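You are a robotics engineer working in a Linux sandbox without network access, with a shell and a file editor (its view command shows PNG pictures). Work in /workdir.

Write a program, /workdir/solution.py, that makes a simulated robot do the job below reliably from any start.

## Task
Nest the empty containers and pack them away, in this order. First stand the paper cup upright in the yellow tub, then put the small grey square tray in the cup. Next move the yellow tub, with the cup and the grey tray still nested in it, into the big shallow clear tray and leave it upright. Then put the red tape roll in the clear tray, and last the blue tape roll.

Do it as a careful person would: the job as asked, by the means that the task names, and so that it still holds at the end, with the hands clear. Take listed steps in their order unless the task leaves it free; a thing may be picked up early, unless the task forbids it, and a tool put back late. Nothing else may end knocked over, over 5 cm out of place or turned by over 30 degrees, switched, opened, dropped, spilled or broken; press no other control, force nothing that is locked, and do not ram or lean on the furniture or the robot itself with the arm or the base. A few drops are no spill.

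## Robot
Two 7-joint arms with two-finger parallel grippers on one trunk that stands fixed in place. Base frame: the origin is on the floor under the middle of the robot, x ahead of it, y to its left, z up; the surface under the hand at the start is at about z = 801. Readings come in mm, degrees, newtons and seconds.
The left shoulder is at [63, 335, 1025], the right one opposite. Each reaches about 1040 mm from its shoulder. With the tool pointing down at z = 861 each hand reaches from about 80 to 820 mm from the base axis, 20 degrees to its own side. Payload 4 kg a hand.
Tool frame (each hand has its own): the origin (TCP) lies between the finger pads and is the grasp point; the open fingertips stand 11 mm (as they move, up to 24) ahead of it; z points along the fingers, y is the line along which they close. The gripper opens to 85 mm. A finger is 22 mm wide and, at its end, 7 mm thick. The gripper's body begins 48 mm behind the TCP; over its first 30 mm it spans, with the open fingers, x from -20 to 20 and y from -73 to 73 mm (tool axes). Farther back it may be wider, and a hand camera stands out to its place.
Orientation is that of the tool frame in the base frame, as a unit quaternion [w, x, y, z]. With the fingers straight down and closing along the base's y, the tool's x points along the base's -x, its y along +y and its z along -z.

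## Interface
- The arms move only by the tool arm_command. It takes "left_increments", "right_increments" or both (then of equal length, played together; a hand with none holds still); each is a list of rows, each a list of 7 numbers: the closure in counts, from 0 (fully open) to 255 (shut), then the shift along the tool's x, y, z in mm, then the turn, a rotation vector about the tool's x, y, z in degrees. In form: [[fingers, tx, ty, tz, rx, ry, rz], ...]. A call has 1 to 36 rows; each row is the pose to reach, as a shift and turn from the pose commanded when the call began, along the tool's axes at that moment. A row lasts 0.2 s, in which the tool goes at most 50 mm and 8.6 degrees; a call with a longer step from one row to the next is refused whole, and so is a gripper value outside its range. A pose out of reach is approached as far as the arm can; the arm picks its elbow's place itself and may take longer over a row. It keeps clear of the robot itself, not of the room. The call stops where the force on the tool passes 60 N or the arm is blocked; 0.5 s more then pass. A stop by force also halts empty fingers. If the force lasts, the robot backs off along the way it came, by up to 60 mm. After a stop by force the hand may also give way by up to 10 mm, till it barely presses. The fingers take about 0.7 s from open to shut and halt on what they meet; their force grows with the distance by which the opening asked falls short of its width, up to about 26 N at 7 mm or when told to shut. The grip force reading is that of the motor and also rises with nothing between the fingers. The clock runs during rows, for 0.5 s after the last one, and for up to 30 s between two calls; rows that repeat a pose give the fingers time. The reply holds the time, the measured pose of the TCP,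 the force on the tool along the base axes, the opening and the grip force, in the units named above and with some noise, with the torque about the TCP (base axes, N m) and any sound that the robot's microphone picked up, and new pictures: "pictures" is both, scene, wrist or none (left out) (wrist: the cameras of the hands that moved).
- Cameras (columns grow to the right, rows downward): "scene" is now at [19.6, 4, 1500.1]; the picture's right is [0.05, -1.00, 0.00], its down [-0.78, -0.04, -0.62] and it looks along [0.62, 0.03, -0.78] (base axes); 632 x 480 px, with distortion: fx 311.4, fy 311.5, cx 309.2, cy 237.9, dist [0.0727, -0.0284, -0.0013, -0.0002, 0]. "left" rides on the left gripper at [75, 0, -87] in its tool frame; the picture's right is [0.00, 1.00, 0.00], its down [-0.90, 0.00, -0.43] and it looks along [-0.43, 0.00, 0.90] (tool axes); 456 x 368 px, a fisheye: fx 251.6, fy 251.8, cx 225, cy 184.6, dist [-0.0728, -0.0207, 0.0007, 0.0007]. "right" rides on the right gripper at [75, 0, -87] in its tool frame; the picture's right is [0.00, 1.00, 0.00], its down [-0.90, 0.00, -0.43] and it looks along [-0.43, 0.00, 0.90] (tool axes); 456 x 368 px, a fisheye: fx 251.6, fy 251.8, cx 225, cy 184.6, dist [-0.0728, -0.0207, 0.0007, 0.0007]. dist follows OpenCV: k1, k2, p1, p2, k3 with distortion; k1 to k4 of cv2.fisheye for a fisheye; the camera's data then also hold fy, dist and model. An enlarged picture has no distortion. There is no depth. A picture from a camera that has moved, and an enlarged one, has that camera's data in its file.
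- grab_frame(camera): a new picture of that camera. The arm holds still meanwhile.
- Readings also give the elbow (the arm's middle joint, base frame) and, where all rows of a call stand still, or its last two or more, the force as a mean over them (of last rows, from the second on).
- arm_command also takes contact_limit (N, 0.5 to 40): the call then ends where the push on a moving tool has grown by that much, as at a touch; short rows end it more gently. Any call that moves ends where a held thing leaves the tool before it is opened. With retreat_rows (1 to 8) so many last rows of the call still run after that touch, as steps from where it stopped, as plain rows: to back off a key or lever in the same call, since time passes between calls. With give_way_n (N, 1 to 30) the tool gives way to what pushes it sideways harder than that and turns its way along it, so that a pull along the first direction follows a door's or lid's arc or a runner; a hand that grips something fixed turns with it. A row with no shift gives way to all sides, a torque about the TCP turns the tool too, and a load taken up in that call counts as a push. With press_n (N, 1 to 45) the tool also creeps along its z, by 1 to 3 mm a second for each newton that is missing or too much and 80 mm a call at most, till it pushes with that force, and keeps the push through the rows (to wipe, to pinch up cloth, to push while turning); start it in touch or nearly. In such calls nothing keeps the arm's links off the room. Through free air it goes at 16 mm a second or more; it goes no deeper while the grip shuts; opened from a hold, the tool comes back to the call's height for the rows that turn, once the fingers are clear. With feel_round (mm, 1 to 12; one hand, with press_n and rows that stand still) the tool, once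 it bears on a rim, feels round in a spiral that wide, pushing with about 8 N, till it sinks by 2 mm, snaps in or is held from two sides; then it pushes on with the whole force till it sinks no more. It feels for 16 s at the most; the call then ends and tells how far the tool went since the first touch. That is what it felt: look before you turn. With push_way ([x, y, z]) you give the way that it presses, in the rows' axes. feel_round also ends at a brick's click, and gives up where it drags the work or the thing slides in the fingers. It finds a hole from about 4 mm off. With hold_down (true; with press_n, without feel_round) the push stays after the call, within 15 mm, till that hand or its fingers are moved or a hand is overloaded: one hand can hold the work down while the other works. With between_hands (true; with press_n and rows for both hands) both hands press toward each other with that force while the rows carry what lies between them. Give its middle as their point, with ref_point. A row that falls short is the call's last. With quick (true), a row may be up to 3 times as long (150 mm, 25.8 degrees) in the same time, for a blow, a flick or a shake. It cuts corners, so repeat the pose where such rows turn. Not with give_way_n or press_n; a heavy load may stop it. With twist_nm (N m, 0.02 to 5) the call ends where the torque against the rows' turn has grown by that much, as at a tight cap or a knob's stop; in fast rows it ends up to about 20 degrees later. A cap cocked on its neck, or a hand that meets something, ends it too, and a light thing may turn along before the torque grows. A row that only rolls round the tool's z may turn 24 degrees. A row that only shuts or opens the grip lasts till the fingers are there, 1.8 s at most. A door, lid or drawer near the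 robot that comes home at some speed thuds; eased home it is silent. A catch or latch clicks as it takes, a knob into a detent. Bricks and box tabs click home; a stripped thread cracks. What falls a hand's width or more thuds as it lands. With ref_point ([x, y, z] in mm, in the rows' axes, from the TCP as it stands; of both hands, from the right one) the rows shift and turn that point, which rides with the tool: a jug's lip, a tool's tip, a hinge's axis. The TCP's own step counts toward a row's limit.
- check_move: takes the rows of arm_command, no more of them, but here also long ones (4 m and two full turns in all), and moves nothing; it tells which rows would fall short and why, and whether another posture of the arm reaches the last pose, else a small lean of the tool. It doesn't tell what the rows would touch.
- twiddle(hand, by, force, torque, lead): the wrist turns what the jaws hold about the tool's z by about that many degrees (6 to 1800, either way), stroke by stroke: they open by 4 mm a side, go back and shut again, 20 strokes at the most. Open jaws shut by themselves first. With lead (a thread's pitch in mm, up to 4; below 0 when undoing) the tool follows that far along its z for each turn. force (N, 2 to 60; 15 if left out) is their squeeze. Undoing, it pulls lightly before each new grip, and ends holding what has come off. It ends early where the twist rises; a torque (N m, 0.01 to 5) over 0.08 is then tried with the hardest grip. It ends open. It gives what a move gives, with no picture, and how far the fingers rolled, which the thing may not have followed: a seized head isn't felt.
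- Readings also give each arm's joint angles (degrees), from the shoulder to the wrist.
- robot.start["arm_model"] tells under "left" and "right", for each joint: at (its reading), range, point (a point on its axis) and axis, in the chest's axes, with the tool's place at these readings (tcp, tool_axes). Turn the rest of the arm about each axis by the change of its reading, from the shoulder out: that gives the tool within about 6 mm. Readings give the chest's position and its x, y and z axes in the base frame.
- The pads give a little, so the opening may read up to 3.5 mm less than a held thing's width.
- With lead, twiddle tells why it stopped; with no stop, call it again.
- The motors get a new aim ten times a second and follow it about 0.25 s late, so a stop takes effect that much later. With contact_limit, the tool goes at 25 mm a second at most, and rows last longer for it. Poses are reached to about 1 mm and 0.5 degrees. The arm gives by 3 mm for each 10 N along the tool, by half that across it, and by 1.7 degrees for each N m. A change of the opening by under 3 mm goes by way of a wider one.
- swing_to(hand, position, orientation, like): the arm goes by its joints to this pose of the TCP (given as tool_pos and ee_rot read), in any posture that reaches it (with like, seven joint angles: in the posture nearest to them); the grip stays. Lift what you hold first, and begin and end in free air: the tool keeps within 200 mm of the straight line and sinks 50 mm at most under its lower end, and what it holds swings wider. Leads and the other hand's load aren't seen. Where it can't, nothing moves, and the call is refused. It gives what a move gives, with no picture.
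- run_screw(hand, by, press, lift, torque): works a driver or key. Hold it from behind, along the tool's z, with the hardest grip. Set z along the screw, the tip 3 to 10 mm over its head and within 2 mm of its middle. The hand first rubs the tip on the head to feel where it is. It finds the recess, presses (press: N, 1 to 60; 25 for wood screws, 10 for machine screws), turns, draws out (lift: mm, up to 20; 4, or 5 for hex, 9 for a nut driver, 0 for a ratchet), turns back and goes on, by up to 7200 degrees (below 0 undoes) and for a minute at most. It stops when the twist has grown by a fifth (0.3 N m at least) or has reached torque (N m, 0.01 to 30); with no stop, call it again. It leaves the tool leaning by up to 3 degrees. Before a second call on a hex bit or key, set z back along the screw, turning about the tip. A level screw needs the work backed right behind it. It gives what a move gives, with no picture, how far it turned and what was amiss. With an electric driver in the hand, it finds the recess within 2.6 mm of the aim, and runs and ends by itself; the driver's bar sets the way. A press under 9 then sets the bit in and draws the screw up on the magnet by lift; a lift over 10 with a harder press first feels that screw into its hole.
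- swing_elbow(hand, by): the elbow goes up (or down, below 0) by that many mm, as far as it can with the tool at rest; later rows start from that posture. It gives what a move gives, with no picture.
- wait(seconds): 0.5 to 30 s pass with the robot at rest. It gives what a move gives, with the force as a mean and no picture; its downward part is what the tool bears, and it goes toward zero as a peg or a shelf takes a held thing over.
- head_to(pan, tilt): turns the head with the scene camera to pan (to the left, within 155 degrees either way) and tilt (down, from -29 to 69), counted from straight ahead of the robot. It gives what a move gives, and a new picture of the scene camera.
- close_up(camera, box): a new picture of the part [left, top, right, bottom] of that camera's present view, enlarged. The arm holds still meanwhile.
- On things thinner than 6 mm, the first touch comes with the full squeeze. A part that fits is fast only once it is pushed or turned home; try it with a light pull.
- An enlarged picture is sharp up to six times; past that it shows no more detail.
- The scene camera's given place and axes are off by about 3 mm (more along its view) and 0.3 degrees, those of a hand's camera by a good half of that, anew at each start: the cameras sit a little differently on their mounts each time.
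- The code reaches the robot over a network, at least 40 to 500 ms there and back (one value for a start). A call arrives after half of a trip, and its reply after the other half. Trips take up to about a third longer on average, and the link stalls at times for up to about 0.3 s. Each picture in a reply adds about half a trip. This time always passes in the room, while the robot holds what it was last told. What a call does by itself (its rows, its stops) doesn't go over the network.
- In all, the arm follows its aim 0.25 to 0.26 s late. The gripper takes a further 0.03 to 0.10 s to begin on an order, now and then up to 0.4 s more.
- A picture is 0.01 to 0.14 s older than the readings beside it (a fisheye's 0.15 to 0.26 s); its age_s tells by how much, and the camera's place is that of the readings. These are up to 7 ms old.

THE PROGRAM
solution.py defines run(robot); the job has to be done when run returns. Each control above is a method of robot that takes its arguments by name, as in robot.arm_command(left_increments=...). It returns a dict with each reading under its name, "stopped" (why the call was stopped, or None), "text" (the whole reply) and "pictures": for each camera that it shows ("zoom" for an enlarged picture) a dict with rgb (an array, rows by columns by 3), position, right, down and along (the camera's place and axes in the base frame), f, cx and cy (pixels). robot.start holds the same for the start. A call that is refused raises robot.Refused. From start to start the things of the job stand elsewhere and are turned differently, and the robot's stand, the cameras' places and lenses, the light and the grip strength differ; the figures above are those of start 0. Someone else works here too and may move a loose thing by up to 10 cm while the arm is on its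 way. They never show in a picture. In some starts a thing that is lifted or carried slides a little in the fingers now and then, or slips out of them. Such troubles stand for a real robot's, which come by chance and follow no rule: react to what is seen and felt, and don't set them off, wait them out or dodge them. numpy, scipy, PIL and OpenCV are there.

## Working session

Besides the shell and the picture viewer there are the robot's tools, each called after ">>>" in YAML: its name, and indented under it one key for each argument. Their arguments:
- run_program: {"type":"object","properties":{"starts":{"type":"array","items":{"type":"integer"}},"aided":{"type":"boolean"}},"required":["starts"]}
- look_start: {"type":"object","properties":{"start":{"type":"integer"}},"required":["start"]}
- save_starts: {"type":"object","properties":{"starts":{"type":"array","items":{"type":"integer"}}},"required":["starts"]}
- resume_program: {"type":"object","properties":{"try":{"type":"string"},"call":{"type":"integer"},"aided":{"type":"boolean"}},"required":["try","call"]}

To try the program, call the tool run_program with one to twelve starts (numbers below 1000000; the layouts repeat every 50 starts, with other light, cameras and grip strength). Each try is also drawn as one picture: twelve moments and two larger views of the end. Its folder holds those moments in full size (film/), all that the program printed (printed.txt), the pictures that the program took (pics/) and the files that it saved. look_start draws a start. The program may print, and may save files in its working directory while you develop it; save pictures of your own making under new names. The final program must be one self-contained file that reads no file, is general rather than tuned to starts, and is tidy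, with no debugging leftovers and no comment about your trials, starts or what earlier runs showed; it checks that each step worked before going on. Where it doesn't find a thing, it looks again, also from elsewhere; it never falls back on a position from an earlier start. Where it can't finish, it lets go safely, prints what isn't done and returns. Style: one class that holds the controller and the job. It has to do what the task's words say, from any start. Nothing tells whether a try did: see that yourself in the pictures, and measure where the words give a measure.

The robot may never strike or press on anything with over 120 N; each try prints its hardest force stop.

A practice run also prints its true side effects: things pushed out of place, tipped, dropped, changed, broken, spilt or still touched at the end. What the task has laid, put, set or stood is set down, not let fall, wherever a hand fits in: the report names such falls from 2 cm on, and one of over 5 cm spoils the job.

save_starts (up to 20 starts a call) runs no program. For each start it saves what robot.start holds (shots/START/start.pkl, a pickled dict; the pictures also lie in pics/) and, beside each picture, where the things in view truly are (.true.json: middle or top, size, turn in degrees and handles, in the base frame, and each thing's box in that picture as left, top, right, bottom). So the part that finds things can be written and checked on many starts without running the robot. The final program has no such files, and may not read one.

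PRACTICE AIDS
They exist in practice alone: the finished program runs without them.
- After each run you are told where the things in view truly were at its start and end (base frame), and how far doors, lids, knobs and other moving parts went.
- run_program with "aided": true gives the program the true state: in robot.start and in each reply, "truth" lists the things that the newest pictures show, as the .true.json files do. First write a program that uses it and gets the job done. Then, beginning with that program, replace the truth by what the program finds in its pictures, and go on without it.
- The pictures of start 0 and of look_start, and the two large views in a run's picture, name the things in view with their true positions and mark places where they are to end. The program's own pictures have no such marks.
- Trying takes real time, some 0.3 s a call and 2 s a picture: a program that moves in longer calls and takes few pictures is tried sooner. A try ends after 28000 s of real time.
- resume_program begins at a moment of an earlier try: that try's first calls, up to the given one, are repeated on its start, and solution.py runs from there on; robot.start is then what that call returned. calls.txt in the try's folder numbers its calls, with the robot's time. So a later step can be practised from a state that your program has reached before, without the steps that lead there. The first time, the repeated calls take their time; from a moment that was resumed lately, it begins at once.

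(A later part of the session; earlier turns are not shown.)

>>> run_program:
  starts: [1017,1018,1019]

```text
start 1017: the program ran to its end; ended at 355 s after 203 calls; force stops 0; side effects: none; picture: runs/036_start1017/film.png
truly, at the start (base frame, mm): paper cup middle [484.0, -373.0, 858.0], turned -127.0 degrees; count tub top [527.0, 16.0, 805.0], turned 177.0 degrees; bracket tray middle [475.0, 137.0, 809.0], turned 139.0 degrees; yellow parts tub middle [527.0, 16.0, 829.0], turned 177.0 degrees; tub tray top [902.0, -89.0, 805.0], turned -103.0 degrees; tape roll middle [855.0, 199.0, 825.0], turned -74.0 degrees; clear top tray middle [902.0, -89.0, 832.0], turned -103.0 degrees; masking tape middle [419.0, -173.0, 814.0], turned 23.0 degrees
truly, at the end (base frame, mm): paper cup middle [872.0, -181.0, 866.0], turned -82.0 degrees; count tub top [853.0, -177.0, 809.0], turned 167.0 degrees; bracket tray middle [872.0, -181.0, 872.0], turned 100.0 degrees; yellow parts tub middle [853.0, -177.0, 833.0], turned 167.0 degrees; tub tray top [902.0, -89.0, 805.0], turned -103.0 degrees; tape roll middle [963.0, -64.0, 829.0], turned -95.0 degrees; clear top tray middle [902.0, -89.0, 832.0], turned -103.0 degrees; masking tape middle [875.0, 27.0, 818.0], turned 63.0 degrees
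Looking again: the blue tape roll slipped out of the fingers.

start 1018: the program ran to its end; ended at 359 s after 201 calls; force stops 0; side effects: none; picture: runs/036_start1018/film.png
truly, at the start (base frame, mm): paper cup middle [446.0, 30.0, 858.0], turned -3.0 degrees; count tub top [564.0, 119.0, 805.0], turned -90.0 degrees; bracket tray middle [581.0, 384.0, 809.0], turned -97.0 degrees; yellow parts tub middle [564.0, 119.0, 829.0], turned -90.0 degrees; tub tray top [902.0, -64.0, 805.0], turned 45.0 degrees; tape roll middle [882.0, 345.0, 825.0], turned -26.0 degrees; clear top tray middle [902.0, -64.0, 832.0], turned 45.0 degrees; masking tape middle [407.0, -173.0, 814.0], turned -41.0 degrees
truly, at the end (base frame, mm): paper cup middle [887.0, -160.0, 866.0], turned -27.0 degrees; bracket tray middle [887.0, -160.0, 873.0], turned -111.0 degrees; yellow parts tub middle [874.0, -170.0, 833.0], turned -135.0 degrees; tub tray top [902.0, -64.0, 805.0], turned 45.0 degrees; tape roll middle [789.0, -104.0, 829.0], turned -62.0 degrees; clear top tray middle [902.0, -64.0, 832.0], turned 45.0 degrees; masking tape middle [889.0, -17.0, 818.0], turned -23.0 degrees
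Looking again: the grey tray slipped out of the fingers.

start 1019: the program ran to its end; ended at 316 s after 198 calls; force stops 0; side effects: none; picture: runs/036_start1019/film.png
truly, at the start (base frame, mm): paper cup middle [644.0, -365.0, 858.0], turned -59.0 degrees; count tub top [507.0, -25.0, 805.0], turned -35.0 degrees; bracket tray middle [480.0, 122.0, 809.0], turned 85.0 degrees; yellow parts tub middle [507.0, -25.0, 829.0], turned -35.0 degrees; tub tray top [915.0, -77.0, 805.0], turned -160.0 degrees; tape roll middle [698.0, 208.0, 825.0], turned 134.0 degrees; clear top tray middle [915.0, -77.0, 832.0], turned -160.0 degrees; masking tape middle [475.0, -385.0, 814.0], turned -21.0 degrees
truly, at the end (base frame, mm): paper cup middle [973.0, -34.0, 866.0], turned 10.0 degrees; bracket tray middle [973.0, -34.0, 873.0], turned 32.0 degrees; yellow parts tub middle [952.0, -32.0, 833.0], turned -9.0 degrees; tape roll middle [824.0, -43.0, 829.0], turned 115.0 degrees; clear top tray middle [915.0, -77.0, 832.0], turned -160.0 degrees; masking tape middle [832.0, -163.0, 818.0], turned 21.0 degrees
Looking again: the blue tape roll is not where it was.
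```

```bash
cd /workdir; cmp solution.py tmp/final_v2.py && cmp solution.py runs/036_start1019/solution.py && echo same
ls -d runs/03[2-6]_* | wc -l
cat runs/03[2-6]_*/printed.txt | sort | uniq -c
echo tries with slips: $(grep -l slipped runs/03[2-6]_*/printed.txt | wc -l); echo tries with relook: $(grep -l "not where" runs/03[2-6]_*/printed.txt | wc -l)
grep -n "open(\|truth\|import \|print(" solution.py
python3 - <<'E'
import glob,os
from PIL import Image, ImageDraw
n=lambda f:int(os.path.basename(f).split('_')[0])
W=Image.new('RGB',(380*4,290*3))
ds=[glob.glob(f'runs/03[56]_start{s}')[0] for s in range(1010,1020)]
for i,d in enumerate(ds):
    f=max(glob.glob(d+'/pics/*_scene.png'),key=n)
    im=Image.open(f).convert('RGB').crop((230,110,460,285)).resize((380,290),Image.LANCZOS); ImageDraw.Draw(im).text((5,5),d[-4:],fill=(255,255,0)); W.paste(im,(380*(i%4),290*(i//4)))
d='runs/033_start1032'; f=max(glob.glob(d+'/pics/*_left.png')+glob.glob(d+'/pics/*_right.png'),key=n)
im=Image.open(f).convert('RGB').resize((380,290)); ImageDraw.Draw(im).text((5,5),'1032 hand',fill=(255,255,0)); W.paste(im,(760,580))
W.save('tmp/last.png')
E
```

```text
same
51
      1 Looking again: no clear way into the clear tray.
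      3 Looking again: the blue tape roll is not where it was.
      7 Looking again: the blue tape roll slipped out of the fingers.
      5 Looking again: the grey tray is not where it was.
      1 Looking again: the grey tray slipped out of the fingers.
      7 Looking again: the paper cup is not where it was.
      1 Looking again: the paper cup slipped out of the fingers.
      3 Looking again: the red tape roll is not where it was.
      3 Looking again: the red tape roll slipped out of the fingers.
tries with slips: 9
tries with relook: 17
7:from collections import namedtuple
8:from contextlib import contextmanager, suppress
10:import cv2
11:import numpy as np
12:from numpy.linalg import inv, norm
13:from scipy.interpolate import interp1d
14:from scipy.ndimage import gaussian_filter1d
15:from scipy.spatial.transform import Rotation, Slerp
1160:                print(f"Looking again: {trouble}.")
1167:            print(f"Not done: the hands are not parked, since {trouble}.")
1169:            print(f"Not done: the {LABELS[name]} has not been stood in the {LABELS[STEPS[name]]}.")
```

View /workdir/tmp/last.png

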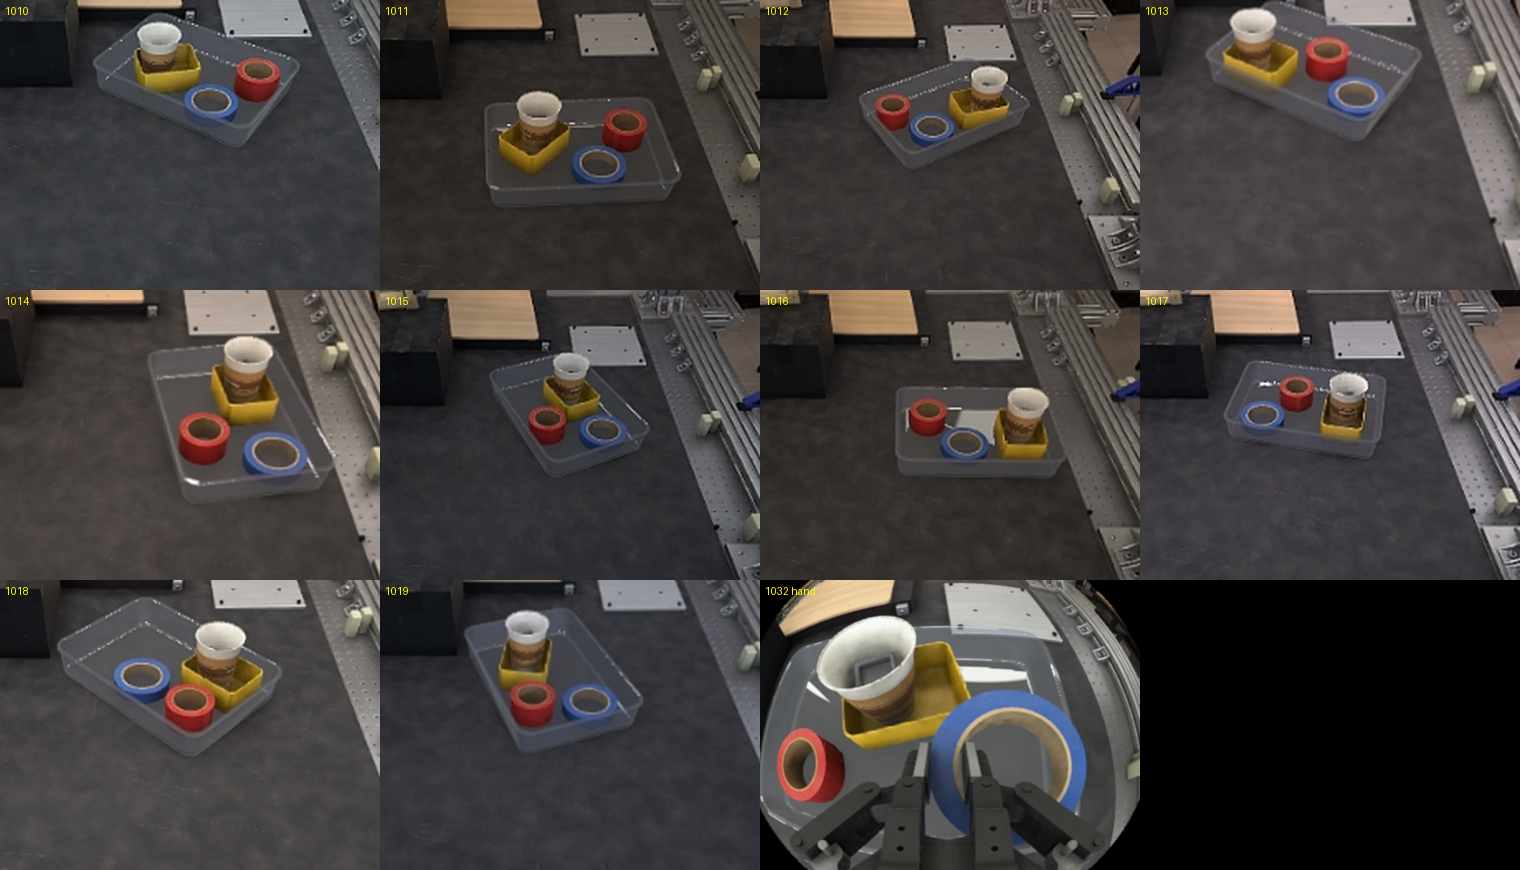

